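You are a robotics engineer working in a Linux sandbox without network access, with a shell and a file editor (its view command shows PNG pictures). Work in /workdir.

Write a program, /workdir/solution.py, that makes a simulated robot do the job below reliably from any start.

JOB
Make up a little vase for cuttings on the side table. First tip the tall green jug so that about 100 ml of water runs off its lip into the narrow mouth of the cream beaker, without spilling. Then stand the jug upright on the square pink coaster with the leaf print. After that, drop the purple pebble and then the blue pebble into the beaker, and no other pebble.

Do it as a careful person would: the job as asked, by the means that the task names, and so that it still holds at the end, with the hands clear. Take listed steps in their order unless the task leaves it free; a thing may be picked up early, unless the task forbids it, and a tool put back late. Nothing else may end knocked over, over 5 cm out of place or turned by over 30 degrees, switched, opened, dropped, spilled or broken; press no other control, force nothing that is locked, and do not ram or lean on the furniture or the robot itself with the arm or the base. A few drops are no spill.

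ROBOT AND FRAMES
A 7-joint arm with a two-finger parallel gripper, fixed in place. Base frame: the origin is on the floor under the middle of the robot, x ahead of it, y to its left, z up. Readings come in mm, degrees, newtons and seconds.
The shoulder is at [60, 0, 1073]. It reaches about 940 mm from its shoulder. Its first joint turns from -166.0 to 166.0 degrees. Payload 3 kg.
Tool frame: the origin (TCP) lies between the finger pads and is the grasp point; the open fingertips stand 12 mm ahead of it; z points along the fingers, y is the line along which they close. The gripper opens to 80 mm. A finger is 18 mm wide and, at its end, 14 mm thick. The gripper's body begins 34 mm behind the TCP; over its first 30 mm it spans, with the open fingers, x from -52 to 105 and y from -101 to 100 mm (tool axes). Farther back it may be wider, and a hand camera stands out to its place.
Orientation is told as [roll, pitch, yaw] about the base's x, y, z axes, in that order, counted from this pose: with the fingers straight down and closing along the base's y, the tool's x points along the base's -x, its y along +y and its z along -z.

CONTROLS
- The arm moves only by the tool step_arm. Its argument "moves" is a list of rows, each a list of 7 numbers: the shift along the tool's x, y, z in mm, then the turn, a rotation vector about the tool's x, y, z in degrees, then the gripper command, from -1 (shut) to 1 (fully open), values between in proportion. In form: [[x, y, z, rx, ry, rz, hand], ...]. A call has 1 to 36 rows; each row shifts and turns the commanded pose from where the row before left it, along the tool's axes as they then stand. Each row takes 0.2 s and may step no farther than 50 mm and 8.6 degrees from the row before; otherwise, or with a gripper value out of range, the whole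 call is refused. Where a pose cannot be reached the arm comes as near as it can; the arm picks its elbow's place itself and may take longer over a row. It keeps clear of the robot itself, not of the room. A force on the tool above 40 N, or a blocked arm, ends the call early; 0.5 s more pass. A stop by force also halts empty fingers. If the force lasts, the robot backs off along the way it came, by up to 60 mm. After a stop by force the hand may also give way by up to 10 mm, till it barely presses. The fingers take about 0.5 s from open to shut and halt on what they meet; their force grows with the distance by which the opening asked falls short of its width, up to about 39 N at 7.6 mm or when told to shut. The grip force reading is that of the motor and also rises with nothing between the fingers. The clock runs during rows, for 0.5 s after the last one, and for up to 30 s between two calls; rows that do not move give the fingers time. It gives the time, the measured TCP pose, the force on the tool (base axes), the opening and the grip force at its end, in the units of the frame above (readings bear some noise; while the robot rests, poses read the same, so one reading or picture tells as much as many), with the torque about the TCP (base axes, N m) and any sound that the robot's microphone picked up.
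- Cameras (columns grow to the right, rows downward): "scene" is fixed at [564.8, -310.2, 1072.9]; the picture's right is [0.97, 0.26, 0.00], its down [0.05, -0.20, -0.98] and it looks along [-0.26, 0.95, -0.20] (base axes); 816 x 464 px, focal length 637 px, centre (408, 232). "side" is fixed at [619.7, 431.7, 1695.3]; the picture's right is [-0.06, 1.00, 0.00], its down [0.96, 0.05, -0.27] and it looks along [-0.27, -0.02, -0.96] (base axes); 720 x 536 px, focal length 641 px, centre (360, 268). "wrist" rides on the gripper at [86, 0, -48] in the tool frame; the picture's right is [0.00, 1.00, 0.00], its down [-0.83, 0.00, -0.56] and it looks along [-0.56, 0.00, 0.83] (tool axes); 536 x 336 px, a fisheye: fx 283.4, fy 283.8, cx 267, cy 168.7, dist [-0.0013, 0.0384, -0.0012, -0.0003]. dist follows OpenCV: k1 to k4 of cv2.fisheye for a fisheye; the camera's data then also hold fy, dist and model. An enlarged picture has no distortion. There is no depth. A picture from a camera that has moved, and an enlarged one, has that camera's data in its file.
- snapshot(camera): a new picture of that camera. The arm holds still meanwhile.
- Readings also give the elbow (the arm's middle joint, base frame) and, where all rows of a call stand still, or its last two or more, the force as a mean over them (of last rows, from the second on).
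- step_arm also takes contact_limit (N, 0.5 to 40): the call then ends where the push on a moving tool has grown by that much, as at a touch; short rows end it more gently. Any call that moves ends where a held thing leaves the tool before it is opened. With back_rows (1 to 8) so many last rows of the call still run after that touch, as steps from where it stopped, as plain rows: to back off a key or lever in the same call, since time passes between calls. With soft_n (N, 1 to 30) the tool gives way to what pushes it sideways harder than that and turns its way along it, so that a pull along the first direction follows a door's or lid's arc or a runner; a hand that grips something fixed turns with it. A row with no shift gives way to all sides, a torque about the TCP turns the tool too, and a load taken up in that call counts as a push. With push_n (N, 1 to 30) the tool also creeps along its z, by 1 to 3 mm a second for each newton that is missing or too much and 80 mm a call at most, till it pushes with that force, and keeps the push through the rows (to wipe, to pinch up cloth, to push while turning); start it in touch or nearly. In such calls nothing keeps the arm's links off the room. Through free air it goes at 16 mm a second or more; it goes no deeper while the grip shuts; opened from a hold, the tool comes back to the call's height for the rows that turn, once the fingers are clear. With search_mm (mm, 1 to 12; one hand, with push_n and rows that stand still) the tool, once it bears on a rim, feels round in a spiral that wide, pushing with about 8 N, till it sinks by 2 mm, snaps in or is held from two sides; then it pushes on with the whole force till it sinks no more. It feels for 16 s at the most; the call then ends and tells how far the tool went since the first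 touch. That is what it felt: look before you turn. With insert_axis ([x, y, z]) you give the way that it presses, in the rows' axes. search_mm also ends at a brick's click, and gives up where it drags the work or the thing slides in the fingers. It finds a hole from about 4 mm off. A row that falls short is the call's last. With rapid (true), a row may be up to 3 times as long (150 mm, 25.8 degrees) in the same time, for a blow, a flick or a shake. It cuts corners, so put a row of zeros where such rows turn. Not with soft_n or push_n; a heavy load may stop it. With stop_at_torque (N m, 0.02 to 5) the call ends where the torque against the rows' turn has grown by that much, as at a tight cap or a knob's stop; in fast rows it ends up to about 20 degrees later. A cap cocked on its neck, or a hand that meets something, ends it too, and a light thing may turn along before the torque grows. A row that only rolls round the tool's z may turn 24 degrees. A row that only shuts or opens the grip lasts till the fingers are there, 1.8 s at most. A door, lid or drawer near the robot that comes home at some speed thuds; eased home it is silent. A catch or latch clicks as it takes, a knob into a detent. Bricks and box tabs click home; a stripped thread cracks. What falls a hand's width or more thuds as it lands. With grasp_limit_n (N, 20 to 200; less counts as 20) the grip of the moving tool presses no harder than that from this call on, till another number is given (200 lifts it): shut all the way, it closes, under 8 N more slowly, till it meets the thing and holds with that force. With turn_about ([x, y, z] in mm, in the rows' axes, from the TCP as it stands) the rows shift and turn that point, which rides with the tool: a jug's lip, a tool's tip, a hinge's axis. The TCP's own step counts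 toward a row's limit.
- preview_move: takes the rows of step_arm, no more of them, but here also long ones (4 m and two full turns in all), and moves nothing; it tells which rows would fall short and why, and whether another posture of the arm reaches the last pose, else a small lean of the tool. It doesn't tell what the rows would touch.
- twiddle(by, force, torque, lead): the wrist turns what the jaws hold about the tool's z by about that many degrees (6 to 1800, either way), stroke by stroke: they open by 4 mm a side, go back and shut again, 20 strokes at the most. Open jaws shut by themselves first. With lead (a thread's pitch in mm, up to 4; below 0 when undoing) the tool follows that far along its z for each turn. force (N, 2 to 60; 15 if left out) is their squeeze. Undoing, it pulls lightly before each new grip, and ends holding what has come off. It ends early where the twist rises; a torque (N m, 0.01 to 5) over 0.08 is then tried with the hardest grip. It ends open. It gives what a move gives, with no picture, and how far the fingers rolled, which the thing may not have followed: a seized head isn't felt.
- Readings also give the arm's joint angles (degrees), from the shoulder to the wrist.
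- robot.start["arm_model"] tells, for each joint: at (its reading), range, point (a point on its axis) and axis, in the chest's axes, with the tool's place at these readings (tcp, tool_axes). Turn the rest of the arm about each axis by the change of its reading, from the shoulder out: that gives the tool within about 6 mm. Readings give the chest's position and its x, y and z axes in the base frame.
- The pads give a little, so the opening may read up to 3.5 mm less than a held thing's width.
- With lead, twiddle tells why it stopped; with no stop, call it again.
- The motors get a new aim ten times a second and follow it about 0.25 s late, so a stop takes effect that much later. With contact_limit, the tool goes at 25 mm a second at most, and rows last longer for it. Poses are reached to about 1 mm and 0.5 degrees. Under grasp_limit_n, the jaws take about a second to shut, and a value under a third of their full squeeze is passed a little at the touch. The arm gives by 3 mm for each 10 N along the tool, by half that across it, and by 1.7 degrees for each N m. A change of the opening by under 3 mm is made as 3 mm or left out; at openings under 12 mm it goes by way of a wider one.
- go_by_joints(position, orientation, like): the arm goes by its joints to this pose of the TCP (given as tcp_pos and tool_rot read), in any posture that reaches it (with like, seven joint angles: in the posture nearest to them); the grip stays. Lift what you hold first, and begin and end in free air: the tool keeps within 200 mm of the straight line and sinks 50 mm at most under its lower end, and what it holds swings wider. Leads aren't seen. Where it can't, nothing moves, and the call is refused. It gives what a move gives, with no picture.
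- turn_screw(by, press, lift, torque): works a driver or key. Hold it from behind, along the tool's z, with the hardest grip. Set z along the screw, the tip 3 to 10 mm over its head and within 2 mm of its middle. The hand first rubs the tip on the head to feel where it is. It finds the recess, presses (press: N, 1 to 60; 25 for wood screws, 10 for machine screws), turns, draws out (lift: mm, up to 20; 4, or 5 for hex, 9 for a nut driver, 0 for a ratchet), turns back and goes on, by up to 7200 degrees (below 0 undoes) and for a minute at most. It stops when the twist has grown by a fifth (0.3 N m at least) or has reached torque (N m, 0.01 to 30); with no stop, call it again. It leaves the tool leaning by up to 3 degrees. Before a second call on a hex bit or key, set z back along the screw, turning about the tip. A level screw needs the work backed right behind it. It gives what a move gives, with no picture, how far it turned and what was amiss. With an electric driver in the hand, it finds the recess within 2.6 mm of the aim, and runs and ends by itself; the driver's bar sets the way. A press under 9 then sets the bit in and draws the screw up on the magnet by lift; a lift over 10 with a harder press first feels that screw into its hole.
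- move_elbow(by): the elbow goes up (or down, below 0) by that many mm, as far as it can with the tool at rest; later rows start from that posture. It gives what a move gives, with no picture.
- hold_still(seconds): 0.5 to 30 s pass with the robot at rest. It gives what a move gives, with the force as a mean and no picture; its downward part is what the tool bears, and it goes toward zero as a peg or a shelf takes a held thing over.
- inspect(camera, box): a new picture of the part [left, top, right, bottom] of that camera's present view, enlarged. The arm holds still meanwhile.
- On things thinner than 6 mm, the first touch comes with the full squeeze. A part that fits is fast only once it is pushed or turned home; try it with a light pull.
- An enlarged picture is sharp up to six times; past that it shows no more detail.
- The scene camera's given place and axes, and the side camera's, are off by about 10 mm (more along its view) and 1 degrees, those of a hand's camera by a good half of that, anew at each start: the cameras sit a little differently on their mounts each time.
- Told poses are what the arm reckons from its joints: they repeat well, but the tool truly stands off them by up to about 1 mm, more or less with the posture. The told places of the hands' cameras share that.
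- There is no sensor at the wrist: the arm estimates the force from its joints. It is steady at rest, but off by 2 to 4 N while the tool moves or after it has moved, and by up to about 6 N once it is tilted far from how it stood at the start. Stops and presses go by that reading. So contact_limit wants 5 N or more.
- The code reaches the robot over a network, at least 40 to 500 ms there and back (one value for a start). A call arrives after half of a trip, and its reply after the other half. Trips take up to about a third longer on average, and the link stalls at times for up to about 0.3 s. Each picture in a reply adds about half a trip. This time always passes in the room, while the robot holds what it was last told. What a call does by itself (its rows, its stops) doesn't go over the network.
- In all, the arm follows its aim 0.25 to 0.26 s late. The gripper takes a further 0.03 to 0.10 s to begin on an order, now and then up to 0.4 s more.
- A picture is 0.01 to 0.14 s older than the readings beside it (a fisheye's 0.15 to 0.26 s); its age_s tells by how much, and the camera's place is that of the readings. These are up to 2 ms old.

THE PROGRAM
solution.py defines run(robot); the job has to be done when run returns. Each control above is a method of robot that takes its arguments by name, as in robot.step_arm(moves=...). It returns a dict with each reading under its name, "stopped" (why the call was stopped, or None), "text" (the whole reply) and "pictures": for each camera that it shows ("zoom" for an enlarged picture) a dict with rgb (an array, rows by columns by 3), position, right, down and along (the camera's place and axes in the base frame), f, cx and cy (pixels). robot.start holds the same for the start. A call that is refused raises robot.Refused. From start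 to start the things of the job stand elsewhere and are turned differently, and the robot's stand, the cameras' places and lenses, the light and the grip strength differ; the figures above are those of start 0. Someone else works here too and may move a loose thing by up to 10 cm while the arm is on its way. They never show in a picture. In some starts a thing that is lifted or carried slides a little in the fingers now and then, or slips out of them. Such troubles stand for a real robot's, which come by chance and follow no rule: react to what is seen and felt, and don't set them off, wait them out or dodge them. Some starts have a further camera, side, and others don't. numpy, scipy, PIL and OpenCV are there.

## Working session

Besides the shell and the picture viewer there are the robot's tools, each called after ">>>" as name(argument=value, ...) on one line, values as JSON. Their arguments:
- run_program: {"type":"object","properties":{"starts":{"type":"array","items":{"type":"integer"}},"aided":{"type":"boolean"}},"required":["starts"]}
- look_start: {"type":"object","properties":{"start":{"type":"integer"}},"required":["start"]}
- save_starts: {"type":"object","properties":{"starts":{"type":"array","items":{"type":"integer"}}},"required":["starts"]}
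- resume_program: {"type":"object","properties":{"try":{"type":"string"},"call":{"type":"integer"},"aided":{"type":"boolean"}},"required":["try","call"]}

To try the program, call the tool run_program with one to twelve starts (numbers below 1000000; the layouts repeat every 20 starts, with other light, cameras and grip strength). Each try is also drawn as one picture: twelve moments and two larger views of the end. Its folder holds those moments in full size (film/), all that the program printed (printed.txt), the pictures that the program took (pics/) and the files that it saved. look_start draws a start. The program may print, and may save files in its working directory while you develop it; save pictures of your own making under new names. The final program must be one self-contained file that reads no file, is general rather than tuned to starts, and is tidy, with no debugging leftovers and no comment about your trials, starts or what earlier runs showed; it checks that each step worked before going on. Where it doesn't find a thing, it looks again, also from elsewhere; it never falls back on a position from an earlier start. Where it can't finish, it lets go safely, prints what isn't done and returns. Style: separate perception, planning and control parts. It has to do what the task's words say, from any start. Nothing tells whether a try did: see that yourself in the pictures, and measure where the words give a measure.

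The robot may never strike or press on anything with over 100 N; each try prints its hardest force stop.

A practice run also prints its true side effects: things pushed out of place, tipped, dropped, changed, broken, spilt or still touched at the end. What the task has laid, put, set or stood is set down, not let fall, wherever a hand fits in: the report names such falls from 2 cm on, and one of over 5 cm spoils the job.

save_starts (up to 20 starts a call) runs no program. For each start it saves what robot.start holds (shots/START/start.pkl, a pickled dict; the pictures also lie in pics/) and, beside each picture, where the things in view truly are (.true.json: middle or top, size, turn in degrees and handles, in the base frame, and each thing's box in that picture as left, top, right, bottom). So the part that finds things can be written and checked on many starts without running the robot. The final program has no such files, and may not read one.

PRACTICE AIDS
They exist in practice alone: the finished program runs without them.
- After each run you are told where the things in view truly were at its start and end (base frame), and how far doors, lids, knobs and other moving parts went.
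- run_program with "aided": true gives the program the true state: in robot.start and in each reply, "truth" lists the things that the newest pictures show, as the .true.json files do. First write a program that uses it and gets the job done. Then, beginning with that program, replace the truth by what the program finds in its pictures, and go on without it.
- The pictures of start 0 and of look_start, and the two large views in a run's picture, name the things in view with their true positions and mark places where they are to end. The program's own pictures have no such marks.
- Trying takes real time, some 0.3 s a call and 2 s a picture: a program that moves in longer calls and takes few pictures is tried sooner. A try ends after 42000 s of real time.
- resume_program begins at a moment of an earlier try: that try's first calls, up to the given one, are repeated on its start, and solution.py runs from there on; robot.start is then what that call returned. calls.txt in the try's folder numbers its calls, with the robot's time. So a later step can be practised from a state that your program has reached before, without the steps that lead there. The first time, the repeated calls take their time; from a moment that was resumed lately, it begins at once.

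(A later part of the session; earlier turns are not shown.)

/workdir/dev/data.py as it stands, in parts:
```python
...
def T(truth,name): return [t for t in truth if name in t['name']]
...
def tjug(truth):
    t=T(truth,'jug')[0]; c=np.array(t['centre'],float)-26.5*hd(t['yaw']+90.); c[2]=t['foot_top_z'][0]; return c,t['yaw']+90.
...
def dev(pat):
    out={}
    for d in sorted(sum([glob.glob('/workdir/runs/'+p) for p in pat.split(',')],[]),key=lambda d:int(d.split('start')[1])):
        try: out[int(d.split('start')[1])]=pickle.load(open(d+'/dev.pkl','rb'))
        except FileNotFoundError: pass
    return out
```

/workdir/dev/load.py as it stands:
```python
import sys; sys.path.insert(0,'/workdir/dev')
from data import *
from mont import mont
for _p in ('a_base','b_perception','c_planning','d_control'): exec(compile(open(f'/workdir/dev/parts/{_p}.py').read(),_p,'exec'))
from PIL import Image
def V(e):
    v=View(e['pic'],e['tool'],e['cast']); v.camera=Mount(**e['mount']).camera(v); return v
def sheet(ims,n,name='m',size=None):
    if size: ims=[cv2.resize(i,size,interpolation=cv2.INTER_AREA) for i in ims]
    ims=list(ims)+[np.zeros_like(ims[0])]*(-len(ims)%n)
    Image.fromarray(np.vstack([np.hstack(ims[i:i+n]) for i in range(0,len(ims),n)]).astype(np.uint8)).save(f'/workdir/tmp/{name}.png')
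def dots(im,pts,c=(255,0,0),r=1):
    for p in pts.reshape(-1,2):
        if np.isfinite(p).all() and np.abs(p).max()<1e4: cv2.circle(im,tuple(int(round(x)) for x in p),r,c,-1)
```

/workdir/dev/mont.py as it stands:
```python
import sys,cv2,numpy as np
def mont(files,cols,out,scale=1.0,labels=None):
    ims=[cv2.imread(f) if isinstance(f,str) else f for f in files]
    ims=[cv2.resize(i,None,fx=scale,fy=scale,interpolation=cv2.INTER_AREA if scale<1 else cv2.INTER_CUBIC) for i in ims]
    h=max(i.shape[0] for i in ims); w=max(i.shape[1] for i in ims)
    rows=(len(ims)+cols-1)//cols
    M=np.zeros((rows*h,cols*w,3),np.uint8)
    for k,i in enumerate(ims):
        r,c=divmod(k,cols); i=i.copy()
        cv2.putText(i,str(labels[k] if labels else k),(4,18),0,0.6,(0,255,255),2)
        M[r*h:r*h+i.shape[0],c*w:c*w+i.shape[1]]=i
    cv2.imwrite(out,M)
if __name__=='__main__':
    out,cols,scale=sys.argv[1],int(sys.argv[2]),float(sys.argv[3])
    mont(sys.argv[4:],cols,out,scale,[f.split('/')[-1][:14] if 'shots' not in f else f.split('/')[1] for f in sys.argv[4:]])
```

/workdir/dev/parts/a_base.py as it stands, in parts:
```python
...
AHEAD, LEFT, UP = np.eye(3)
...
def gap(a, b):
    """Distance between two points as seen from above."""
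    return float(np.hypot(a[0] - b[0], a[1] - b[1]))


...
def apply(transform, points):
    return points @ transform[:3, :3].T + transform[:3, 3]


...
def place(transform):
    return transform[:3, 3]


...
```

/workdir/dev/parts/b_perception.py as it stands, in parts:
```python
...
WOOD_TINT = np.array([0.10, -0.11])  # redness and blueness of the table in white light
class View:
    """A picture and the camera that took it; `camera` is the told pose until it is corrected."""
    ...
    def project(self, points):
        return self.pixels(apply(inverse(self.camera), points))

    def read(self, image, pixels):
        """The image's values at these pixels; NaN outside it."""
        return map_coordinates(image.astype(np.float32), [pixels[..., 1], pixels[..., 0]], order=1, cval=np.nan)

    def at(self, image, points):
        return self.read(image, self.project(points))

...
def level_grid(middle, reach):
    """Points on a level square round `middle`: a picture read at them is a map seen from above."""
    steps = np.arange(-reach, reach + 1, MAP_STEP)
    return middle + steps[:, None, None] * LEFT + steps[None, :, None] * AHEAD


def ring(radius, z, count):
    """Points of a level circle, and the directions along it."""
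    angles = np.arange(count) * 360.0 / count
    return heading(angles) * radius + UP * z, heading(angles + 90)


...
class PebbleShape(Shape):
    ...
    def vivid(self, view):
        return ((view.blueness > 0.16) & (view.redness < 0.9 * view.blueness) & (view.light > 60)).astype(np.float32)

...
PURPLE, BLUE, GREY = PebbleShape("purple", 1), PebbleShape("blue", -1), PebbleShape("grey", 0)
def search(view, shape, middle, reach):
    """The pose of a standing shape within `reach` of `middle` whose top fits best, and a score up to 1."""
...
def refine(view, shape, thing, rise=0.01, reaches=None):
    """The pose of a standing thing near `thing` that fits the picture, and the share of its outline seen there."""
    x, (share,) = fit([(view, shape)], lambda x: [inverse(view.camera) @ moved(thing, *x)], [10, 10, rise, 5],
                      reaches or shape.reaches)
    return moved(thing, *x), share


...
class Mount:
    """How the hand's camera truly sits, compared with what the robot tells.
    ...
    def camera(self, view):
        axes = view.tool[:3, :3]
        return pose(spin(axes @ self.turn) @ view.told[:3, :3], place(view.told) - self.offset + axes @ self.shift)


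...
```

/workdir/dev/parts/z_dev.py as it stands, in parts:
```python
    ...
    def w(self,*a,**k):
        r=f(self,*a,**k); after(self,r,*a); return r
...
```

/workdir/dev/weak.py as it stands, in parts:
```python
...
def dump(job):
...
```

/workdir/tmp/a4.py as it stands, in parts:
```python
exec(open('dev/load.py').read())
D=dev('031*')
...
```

View /workdir/tmp/m.png

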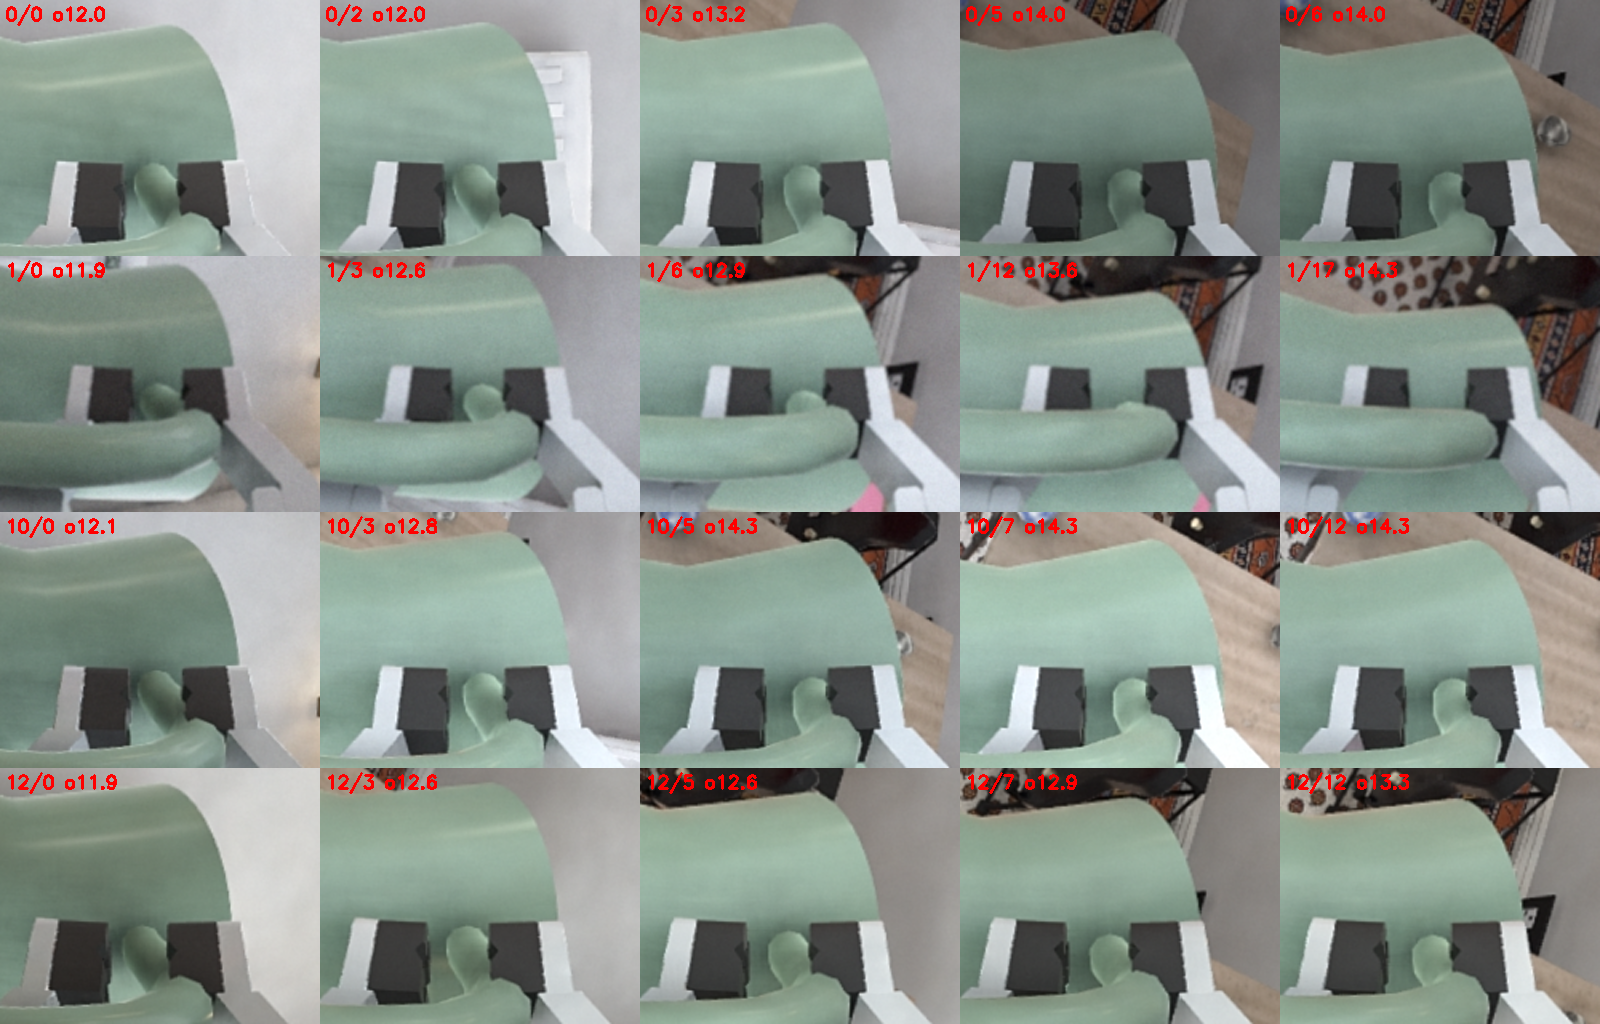

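View /workdir/runs/031_start0/film.png

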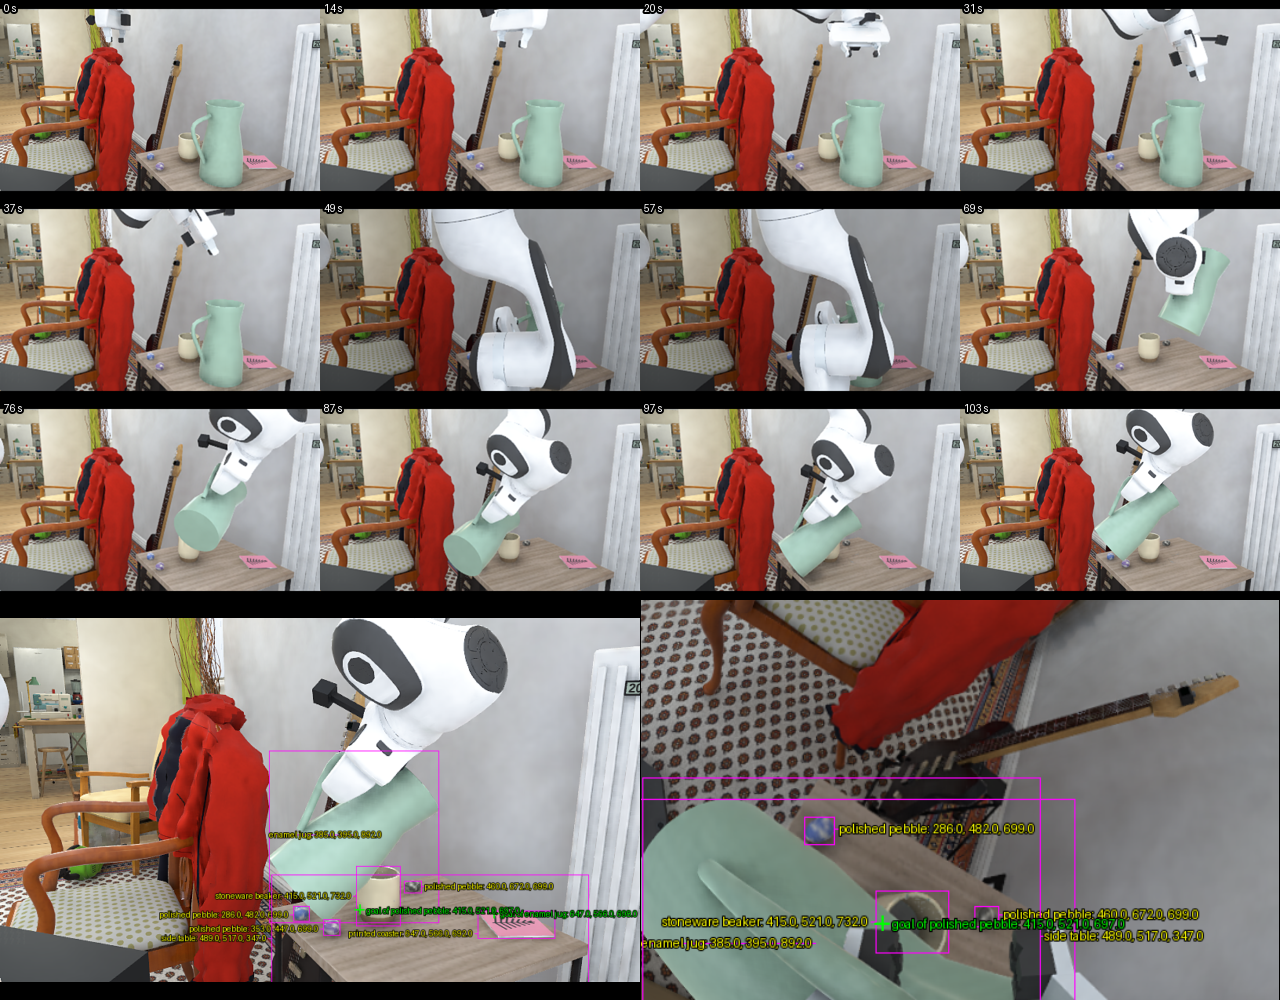

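```bash
cd /workdir && for d in runs/029_start* runs/030*; do echo $d; cat $d/printed.txt | cut -c1-420; done; grep -n "" runs/031_start12/calls.txt | sed -n 100,120p
```

```text
runs/029_start102
V 10 (0, 30.5, -2.5, 0, -9)
F 18.6 g o11.6 t0 2,0,0 | 35 o11.6 t35 3,0,-1 | 74 o12.2 t73 0,2,-2 | 84 o13.2 t78 -5,4,-3 | 93 o13.8 t86 -7,5,-2 | w5 o13.8 t86 -8,5,-3 | w10 o14.3 t85 -9,6,-4 | w20 o14.6 t83 -11,6,-3 | 70 o13.5 t64 -7,5,-1 | 25 o11.9 t26 3,0,-3 | 12 o12.4 t16 7,-1,-4 | 3 o13.8 t12 17,-4,3 | 
runs/029_start122
V 4 (45, 23, 1, 12, 0)
F 17.7 g o12.1 t0 1,0,0 | 35 o11.8 t36 1,-1,-1 | 74 o12.1 t73 -4,0,-4 | 84 o12.4 t83 -5,0,-4 | 93 o12.4 t91 -6,1,-5 | w5 o12.4 t91 -7,0,-5 | w10 o12.4 t91 -6,1,-5 | w20 o12.7 t91 -6,1,-4 | 70 o12.4 t68 -6,1,-4 | 25 o11.8 t26 -3,0,-5 | 12 o12.1 t13 -1,0,-5 | 3 o12.7 t6 1,-1,-7 | 
runs/029_start142
V 11 (55, 19, -2.5, 12, 0)
F 21.4 g o11.9 t0 1,0,1 | 35 o11.9 t36 1,-1,-1 | 74 o12.1 t73 -6,1,-3 | 84 o12.5 t82 -11,1,-1 | 93 o12.7 t90 -12,2,0 | w5 o13.0 t89 -11,3,2 | w10 o13.5 t88 -12,3,4 | w20 o15.4 t82 -14,6,14 | 70 o13.3 t66 -14,3,3 | 25 o11.9 t26 -3,-1,2 | 12 o12.2 t15 -2,-1,2 | 3 o13.1 t9 1,-2,-3 | 
runs/029_start162
V 6 (36, 27, -2.5, 10, 0)
F 19.5 g o11.9 t0 1,0,0 | 35 o11.9 t36 1,0,0 | 74 o12.2 t73 -5,2,-6 | 84 o12.2 t82 -7,2,-7 | 93 o12.2 t91 -7,1,-8 | w5 o12.2 t91 -7,1,-8 | w10 o12.9 t90 -9,2,-8 | w20 o14.3 t86 -13,5,2 | 70 o12.2 t69 -8,2,-3 | 25 o11.9 t26 -3,0,1 | 12 o12.2 t15 -1,-2,-2 | 3 o12.9 t9 1,-3,-7 | 
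runs/029_start182
V 3 (45, 22, 1, 0, 0)
F 18.4 g o12.0 t0 0,0,-1 | 35 o12.0 t36 0,-1,0 | 74 o12.6 t72 -2,0,2 | 84 o12.7 t82 -1,1,3 | 93 o13.2 t90 -3,2,5 | w5 o13.2 t89 -3,2,4 | w10 o13.6 t88 -2,3,9 | w20 o14.6 t85 -3,4,13 | 70 o13.4 t66 -1,2,8 | 25 o12.0 t26 4,0,3 | 12 o12.3 t14 3,-1,0 | 3 o13.2 t8 6,-3,-5 | 
runs/029_start2
V 8 (25, 29, -2.5, 0, -2)
F 17.6 g o11.9 t0 1,-1,0 | 35 o11.9 t36 1,0,0 | 74 o12.2 t72 -2,2,2 | 84 o13.3 t80 -5,2,2 | 93 o14.3 t86 -9,5,4 | w5 o14.6 t85 -10,5,5 | w10 o16.0 t80 -15,10,10 | TROUBLE stopped in row 4: the held thing left the tool; the commande
runs/029_start202
V 1 (45, 25, -2.5, 0, 0)
F 18.7 g o12.0 t0 1,0,0 | 35 o12.0 t37 2,-1,6 | TROUBLE stopped in row 28: the held thing left the tool; the command
runs/029_start22
V 5 (36, 27, -2.5, 0, 0)
F 16.2 g o11.8 t0 1,0,0 | 35 o11.8 t36 0,0,5 | 74 o12.6 t70 -3,3,12 | TROUBLE stopped in row 13: the held thing left the tool; the command
runs/029_start222
V 0 (45, 22, -2.5, 0, 0)
F 18.1 g o12.0 t0 0,-1,-1 | 35 o12.0 t36 -1,0,-1 | 74 o12.4 t73 -1,0,1 | 84 o12.4 t83 -2,1,1 | 93 o12.4 t91 -3,1,2 | w5 o12.6 t91 -2,1,2 | w10 o12.8 t91 -1,2,5 | w20 o12.8 t90 -3,1,5 | 70 o12.0 t69 -1,1,2 | 25 o12.0 t26 1,-1,2 | 12 o12.0 t13 0,-2,-2 | 3 o12.4 t5 1,-1,-3 | 
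runs/029_start42
V 7 (36, 26, 0, 0, 0)
F 19.1 g o12.0 t0 0,0,0 | 35 o12.0 t36 1,-1,-1 | 74 o12.2 t74 0,1,0 | 84 o12.2 t83 0,0,0 | 93 o12.2 t92 -1,1,1 | w5 o12.2 t92 -1,1,0 | w10 o12.7 t91 0,1,4 | w20 o13.3 t88 -5,3,6 | 70 o12.2 t69 -1,1,4 | 25 o12.0 t26 1,-1,1 | 12 o12.2 t14 1,0,-1 | 3 o12.9 t6 3,-1,-4 | 
runs/029_start62
V 9 (15, 30, -2.5, 0, -5)
F 19.0 g o11.9 t0 2,0,-1 | 35 o11.9 t36 1,-1,0 | 74 o12.6 t71 -3,2,1 | 84 o13.3 t78 -7,3,1 | 93 o14.0 t85 -9,5,2 | w5 o14.3 t85 -10,5,3 | w10 o14.3 t84 -11,7,4 | w20 o13.6 t70 -31,37,42 | TROUBLE stopped in row 2: the held thing left the tool; the commande
runs/029_start82
V 2 (45, 25, -2.5, 12, 0)
F 18.5 g o11.9 t0 1,0,1 | 35 o11.9 t36 1,-1,0 | 74 o12.2 t73 -6,1,-5 | 84 o14.0 t74 -17,7,6 | 93 o15.1 t80 -20,10,9 | TROUBLE stopped in row 4: the held thing left the tool; the commande
runs/030_start82
V 0 (45, 22, -2.5, 0, 0)
F 18.7 g o11.9 t0 0,0,0 | 35 o11.9 t36 -1,0,3 | 74 o12.2 t73 -2,0,5 | 84 o12.6 t82 -2,1,7 | 93 o12.6 t91 -2,1,8 | w5 o13.0 t90 -1,2,10 | w10 o13.7 t88 -5,3,11 | TROUBLE stopped in row 4: the held thing left the tool; the commande
100:100 159.1 s step_arm
101:101 161.7 s step_arm
102:102 163.3 s step_arm
103:103 165.3 s step_arm
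104:104 168.2 s go_by_joints
105:105 170.5 s step_arm
106:106 171.7 s hold_still
107:107 171.9 s snapshot
108:108 174.7 s step_arm
109:109 175.9 s hold_still
110:110 176.1 s snapshot
111:111 179.2 s step_arm
112:112 180.3 s hold_still
113:113 180.5 s snapshot
114:114 182.3 s step_arm
115:115 183.5 s hold_still
116:116 183.7 s snapshot
117:117 185.9 s step_arm
118:118 187.8 s step_arm
119:119 189.1 s step_arm
120:120 192.1 s step_arm
```

```bash
cd /workdir && cat > tmp/a5.py <<'EOF'
exec(open('dev/load.py').read())
D=dev('031_start15,031_start14')
ims=[]
for s,p in ((15,(301,402,690.)),(14,(324,585,690.))):
    L,N=D[s]; p=np.array(p); n=0
    for i,e in enumerate(L):
        if e['cam']!='wrist' or 'zoom' in e['tag'] or not (e['tag'] in('survey',) or e['tag'].endswith('take_pebble/find')): continue
        v=V(e); c=v.project(p+UP*9)
        if not (10<c[0]<526 and 10<c[1]<326): continue
        n+=1
        if n>10: break
        th,sc=search(v,BLUE,p,30); t2,sh=refine(v,BLUE,th)
        around=apply(t2,ring(27,0,60)[0]); tints=np.column_stack([v.at(v.redness,around),v.at(v.blueness,around)]); light=v.at(v.light,around)
        w1=(np.abs(tints-WOOD_TINT)<0.07).all(axis=1); w2=(np.abs(light-np.roll(light,1))<0.06*light)
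        col=np.nan_to_num(v.at(BLUE.vivid(v),level_grid(place(t2)+UP*9.5,10))).mean()
        th2,sc2=search(v,BLUE,p,250)
        print(s,i,e['tag'][-12:],'sc %.2f gap %.1f share %.2f wood %.2f %.2f col %.2f'%(sc,gap(place(th),p),sh,w1.mean(),(w1&w2).mean(),col),'wide %.2f %.0f'%(sc2,gap(place(th2),p)))
        im=cv2.resize(cv2.getRectSubPix(e['pic']['rgb'],(80,80),tuple(map(float,c))),(240,240),interpolation=cv2.INTER_CUBIC); cv2.putText(im,'%d/%d'%(s,i),(5,20),0,0.6,(255,0,0),2); ims.append(im)
sheet(ims,6)
EOF
python3 tmp/a5.py
```

```text
15 2 survey sc 0.71 gap 10.0 share 0.62 wood 0.08 0.08 col 0.77 wide 0.71 10
15 3 survey sc 0.77 gap 8.9 share 0.97 wood 0.22 0.20 col 0.76 wide 0.77 9
15 4 survey sc 0.74 gap 8.0 share 0.97 wood 0.05 0.05 col 0.84 wide 0.74 8
15 5 survey sc 0.71 gap 8.0 share 1.00 wood 0.13 0.13 col 0.84 wide 0.71 8
15 6 survey sc 0.70 gap 4.5 share 0.97 wood 0.07 0.07 col 0.86 wide 0.70 4
15 35 _pebble/find sc 0.86 gap 0.0 share 1.00 wood 0.20 0.20 col 0.77 wide 0.86 0
15 42 _pebble/find sc 0.71 gap 5.7 share 0.96 wood 0.07 0.07 col 0.84 wide 0.71 6
15 43 _pebble/find sc 0.72 gap 5.7 share 0.88 wood 0.10 0.10 col 0.88 wide 0.72 6
15 44 _pebble/find sc 0.74 gap 2.0 share 1.00 wood 0.07 0.07 col 0.82 wide 0.74 2
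15 46 _pebble/find sc 0.70 gap 5.7 share 0.75 wood 0.10 0.10 col 0.89 wide 0.70 6
14 1 survey sc 0.83 gap 8.2 share 1.00 wood 0.23 0.23 col 0.64 wide 0.83 8
14 2 survey sc 0.83 gap 6.3 share 1.00 wood 0.50 0.50 col 0.80 wide 0.83 6
14 3 survey sc 0.81 gap 5.7 share 1.00 wood 0.27 0.27 col 0.76 wide 0.81 6
14 4 survey sc 0.82 gap 4.5 share 0.91 wood 0.28 0.28 col 0.72 wide 0.82 4
14 5 survey sc 0.70 gap 2.8 share 0.59 wood 0.40 0.38 col 0.50 wide 0.70 3
14 31 _pebble/find sc 0.89 gap 0.0 share 1.00 wood 0.30 0.30 col 0.77 wide 0.89 0
14 37 _pebble/find sc 0.92 gap 0.0 share 1.00 wood 0.25 0.25 col 0.71 wide 0.92 0
14 38 _pebble/find sc 0.91 gap 0.0 share 1.00 wood 0.28 0.28 col 0.76 wide 0.91 0
14 39 _pebble/find sc 0.83 gap 0.0 share 1.00 wood 0.20 0.20 col 0.80 wide 0.83 0
14 40 _pebble/find sc 0.83 gap 0.0 share 0.94 wood 0.08 0.08 col 0.75 wide 0.83 0
```

View /workdir/tmp/m.png

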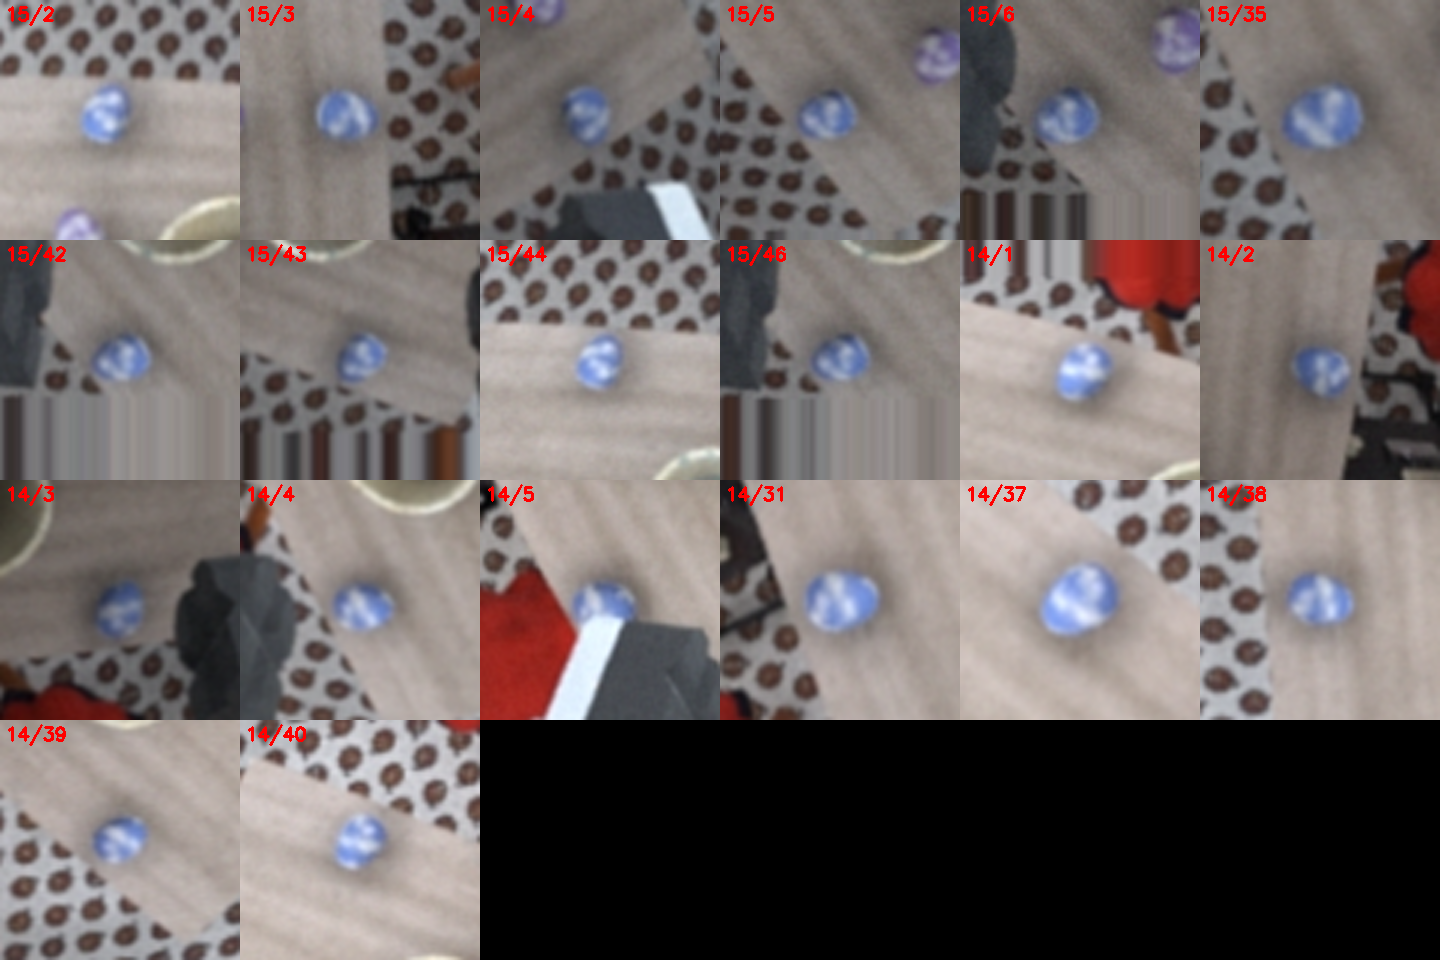

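```bash
cd /workdir && cat > tmp/a6.py <<'EOF'
exec(open('dev/load.py').read())
rows=[]
for pat in ('031*','026*','025*'):
  for s,(L,N) in dev(pat).items():
    tt=[]
    for i,e in enumerate(L):
        if e['cam']!='wrist' or 'zoom' in e['tag'] or not (e['tag'] in('survey','drop_pebble') or e['tag'].endswith('take_pebble/find')): continue
        v=V(e); v=View(e['pic'],e['tool'],L[-1]['cast']); v.camera=Mount(**L[-1]['mount']).camera(v)
        peb=[np.array(t['centre']) for t in T(e['truth'],'pebble')]
        jug=T(e['truth'],'jug'); 
        for shape in (PURPLE,BLUE,GREY):
            th,sc=search(v,shape,np.r_[place(L[-1]['things']['cream beaker'])[:2],690.],360)
            if sc<0.35: continue
            t2,sh=refine(v,shape,th)
            around=apply(t2,ring(27,0,60)[0]); tints=np.column_stack([v.at(v.redness,around),v.at(v.blueness,around)]); light=v.at(v.light,around)
            smooth=(np.abs(light-np.roll(light,1))<0.06*light)
            col=np.nan_to_num(v.at(shape.vivid(v),level_grid(place(t2)+UP*9.5,10))).mean()
            d=min([gap(p,place(t2)) for p in peb]+[99])
            rows.append(dict(run=pat,s=s,i=i,shape=shape.name[:2],sc=sc,sh=sh,tints=tints,smooth=smooth,col=col,d=d,db=gap(place(t2),place(L[-1]['things']['cream beaker'])),pos=place(t2)))
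            if d<8: tt.append(np.nanmedian(tints,axis=0))
    print(pat,s,'cast',np.round(L[-1]['cast'],2).tolist(),'ring tint',np.round(np.median(tt,axis=0),2).tolist(),np.round(np.min(tt,axis=0),2).tolist(),np.round(np.max(tt,axis=0),2).tolist())
pickle.dump(rows,open('tmp/peb.pkl','wb'))
EOF
python3 tmp/a6.py
```

```text
031* 0 cast [-0.02, 0.02] ring tint [0.11999999731779099, -0.10000000149011612] [0.10999999940395355, -0.12999999523162842] [0.14000000059604645, -0.09000000357627869]
031* 1 cast [-0.02, 0.05] ring tint [0.11999999731779099, -0.11999999731779099] [0.09000000357627869, -0.12999999523162842] [0.14000000059604645, -0.09000000357627869]
031* 2 cast [-0.05, 0.03] ring tint [0.12999999523162842, -0.10999999940395355] [0.10999999940395355, -0.12999999523162842] [0.14000000059604645, -0.09000000357627869]
031* 5 cast [0.0, 0.0] ring tint [0.09000000357627869, -0.05999999865889549] [0.07000000029802322, -0.07999999821186066] [0.10000000149011612, -0.05000000074505806]
031* 6 cast [0.0, 0.0] ring tint [0.07999999821186066, -0.05999999865889549] [0.05999999865889549, -0.07000000029802322] [0.09000000357627869, -0.05999999865889549]
031* 8 cast [-0.04, 0.03] ring tint [0.11999999731779099, -0.11999999731779099] [0.10999999940395355, -0.12999999523162842] [0.12999999523162842, -0.10000000149011612]
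031* 10 cast [0.0, 0.0] ring tint [0.07999999821186066, -0.07000000029802322] [-0.12999999523162842, -0.09000000357627869] [0.10000000149011612, -0.05999999865889549]
031* 12 cast [-0.02, -0.01] ring tint [0.12999999523162842, -0.11999999731779099] [0.11999999731779099, -0.12999999523162842] [0.12999999523162842, -0.10999999940395355]
031* 14 cast [0.0, 0.0] ring tint [0.05999999865889549, -0.03999999910593033] [-0.009999999776482582, -0.05999999865889549] [0.07999999821186066, -0.019999999552965164]
031* 15 cast [0.0, 0.0] ring tint [0.03999999910593033, -0.019999999552965164] [0.029999999329447746, -0.05000000074505806] [0.07000000029802322, -0.009999999776482582]
031* 17 cast [-0.0, -0.01] ring tint [0.11999999731779099, -0.11999999731779099] [0.10999999940395355, -0.12999999523162842] [0.14000000059604645, -0.10999999940395355]
031* 19 cast [-0.0, 0.01] ring tint [0.11999999731779099, -0.11999999731779099] [0.10999999940395355, -0.12999999523162842] [0.14000000059604645, -0.10000000149011612]
026* 1 cast [-0.02, 0.05] ring tint [0.10999999940395355, -0.11999999731779099] [0.09000000357627869, -0.12999999523162842] [0.12999999523162842, -0.10000000149011612]
026* 2 cast [-0.04, 0.03] ring tint [0.11999999731779099, -0.10999999940395355] [0.07000000029802322, -0.1599999964237213] [0.12999999523162842, -0.09000000357627869]
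026* 3 cast [-0.04, 0.0] ring tint [0.11999999731779099, -0.11999999731779099] [0.009999999776482582, -0.20000000298023224] [0.15000000596046448, -0.029999999329447746]
026* 4 cast [-0.03, 0.01] ring tint [0.12999999523162842, -0.12999999523162842] [0.10000000149011612, -0.1899999976158142] [0.12999999523162842, -0.10000000149011612]
026* 6 cast [0.0, 0.0] ring tint [0.07999999821186066, -0.07000000029802322] [0.029999999329447746, -0.11999999731779099] [0.09000000357627869, -0.05000000074505806]
026* 7 cast [0.0, 0.0] ring tint [0.10000000149011612, -0.07999999821186066] [0.09000000357627869, -0.09000000357627869] [0.10999999940395355, -0.07000000029802322]
026* 8 cast [-0.04, 0.04] ring tint [0.11999999731779099, -0.11999999731779099] [0.10999999940395355, -0.12999999523162842] [0.14000000059604645, -0.10000000149011612]
026* 9 cast [-0.03, 0.06] ring tint [0.11999999731779099, -0.10999999940395355] [0.10000000149011612, -0.14000000059604645] [0.14000000059604645, -0.10000000149011612]
026* 10 cast [0.0, 0.0] ring tint [0.09000000357627869, -0.07999999821186066] [-0.12999999523162842, -0.09000000357627869] [0.10000000149011612, -0.05999999865889549]
026* 12 cast [-0.02, -0.01] ring tint [0.12999999523162842, -0.11999999731779099] [0.11999999731779099, -0.12999999523162842] [0.12999999523162842, -0.10999999940395355]
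025* 0 cast [-0.03, 0.02] ring tint [0.14000000059604645, -0.10000000149011612] [0.11999999731779099, -0.12999999523162842] [0.15000000596046448, -0.09000000357627869]
025* 5 cast [0.0, 0.0] ring tint [0.09000000357627869, -0.05999999865889549] [0.07000000029802322, -0.07999999821186066] [0.10000000149011612, -0.05000000074505806]
025* 11 cast [-0.04, 0.01] ring tint [0.14000000059604645, -0.14000000059604645] [0.11999999731779099, -0.14000000059604645] [0.15000000596046448, -0.10999999940395355]
```

```bash
cd /workdir && cat > tmp/a7.py <<'EOF'
exec(open('dev/load.py').read())
rows=pickle.load(open('tmp/peb.pkl','rb'))
for tol in (0.07,0.1):
  for r in rows: r['w%g'%tol]=((np.abs(r['tints']-WOOD_TINT)<tol).all(axis=1)&r['smooth']).mean()
for sh in ('pu','bl','gr'):
    R=[r for r in rows if r['shape']==sh and r['sh']>0.6 and (sh=='gr' or r['col']>0.12)]
    tp=[r for r in R if r['d']<8 and r['db']>38]; fp=[r for r in R if r['d']>=8 and r['db']>38]
    print(sh,len(tp),'tp w.1 pct',np.round(np.percentile([r['w0.1'] for r in tp],[0,2,5,10,50]),2).tolist(),'col',np.round(np.percentile([r['col'] for r in tp],[0,2,10]),2).tolist())
    print('   fp',[(r['run'][:3],r['s'],r['i'],round(r['d']),round(float(r['sc']),2),round(float(r['w0.07']),2),round(float(r['w0.1']),2),round(float(r['col']),2)) for r in fp if r['w0.1']>0.1 or sh!='gr'][:14],len(fp))
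def cc(view,middle,reach,tol=0.12):
    grid=level_grid(middle,reach)
    tints=np.stack([view.at(view.redness,grid),view.at(view.blueness,grid)],axis=-1).reshape(-1,2)-WOOD_TINT
    wood=(np.abs(tints)<tol).all(axis=1); return np.round(np.median(tints[wood],axis=0).astype(float),2).tolist(),round(wood.mean(),2)
for s,(L,N) in dev('031*').items():
    e=L[0] if L[0]['cam']=='wrist' else L[1]; v=View(e['pic'],e['tool']); j=tjug(e['truth'])[0]
    e2=[e for e in L if e['tag']=='survey'][0]; v2=View(e2['pic'],e2['tool']); m=np.mean([place(t) for t in e2['things'].values()],axis=0)
    print(s,cc(v,j,140),cc(v2,m,90),cc(v2,m,140))
EOF
python3 tmp/a7.py
```

```text
pu 148 tp w.1 pct [0.2, 0.65, 0.68, 0.74, 0.97] col [0.16, 0.25, 0.29]
   fp [('031', 14, 38, 73, 0.72, 0.1, 0.3, 0.15), ('031', 14, 42, 72, 0.67, 0.13, 0.33, 0.12), ('031', 15, 44, 99, 0.66, 0.13, 0.28, 0.13), ('026', 10, 4, 19, 0.65, 0.17, 0.23, 0.12)] 4
bl 205 tp w.1 pct [0.6, 0.62, 0.68, 0.73, 0.97] col [0.29, 0.32, 0.37]
   fp [] 0
gr 146 tp w.1 pct [0.63, 0.8, 0.85, 0.91, 0.98] col [0.0, 0.0, 0.0]
   fp [('031', 0, 2, 99, 0.95, 0.93, 0.93, 0.0), ('031', 1, 2, 99, 0.75, 0.35, 0.37, 0.0), ('031', 2, 2, 99, 0.86, 0.97, 0.97, 0.0), ('031', 5, 2, 99, 0.73, 0.77, 0.78, 0.0), ('031', 5, 37, 99, 0.7, 0.22, 0.35, 0.0), ('031', 6, 2, 99, 0.76, 0.87, 0.97, 0.0), ('031', 6, 5, 88, 0.73, 0.37, 0.47, 0.0), ('031', 6, 37, 99, 0.7, 0.03, 0.18, 0.0), ('031', 6, 40, 99, 0.73, 0.33, 0.38, 0.0), ('031', 6, 45, 99, 0.73, 0.07, 0.22, 0.0), ('031', 6, 46, 99, 0.72, 0.0, 0.25, 0.0), ('031', 6, 51, 72, 0.76, 0.12, 0.22, 0.0), ('031', 8, 2, 99, 0.89, 0.95, 0.95, 0.0), ('031', 10, 3, 99, 0.93, 0.97, 0.97, 0.0)] 70
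0 ([-0.02, 0.02], np.float64(0.45)) ([0.01, 0.01], np.float64(0.67)) ([0.0, 0.01], np.float64(0.64))
1 ([-0.01, 0.04], np.float64(0.51)) ([-0.01, 0.03], np.float64(0.88)) ([-0.01, 0.03], np.float64(0.79))
2 ([-0.04, 0.03], np.float64(0.46)) ([-0.02, 0.01], np.float64(0.67)) ([-0.02, 0.02], np.float64(0.64))
5 ([-0.02, 0.05], np.float64(0.37)) ([-0.02, 0.05], np.float64(0.79)) ([-0.02, 0.05], np.float64(0.71))
6 ([-0.04, 0.06], np.float64(0.43)) ([-0.02, 0.04], np.float64(0.94)) ([-0.03, 0.05], np.float64(0.83))
8 ([-0.03, 0.03], np.float64(0.44)) ([-0.02, 0.01], np.float64(0.66)) ([-0.02, 0.01], np.float64(0.64))
10 ([-0.02, 0.02], np.float64(0.45)) ([-0.01, 0.02], np.float64(0.51)) ([-0.01, 0.02], np.float64(0.56))
12 ([-0.01, -0.0], np.float64(0.48)) ([0.01, -0.02], np.float64(0.77)) ([0.0, -0.02], np.float64(0.73))
14 ([-0.04, 0.06], np.float64(0.48)) ([-0.04, 0.05], np.float64(0.79)) ([-0.04, 0.05], np.float64(0.72))
15 ([-0.06, 0.08], np.float64(0.38)) ([-0.04, 0.06], np.float64(0.51)) ([-0.04, 0.06], np.float64(0.5))
17 ([-0.0, -0.0], np.float64(0.5)) ([0.02, -0.03], np.float64(0.81)) ([0.02, -0.02], np.float64(0.78))
19 ([0.0, 0.01], np.float64(0.54)) ([0.02, -0.01], np.float64(0.92)) ([0.02, -0.01], np.float64(0.76))
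```

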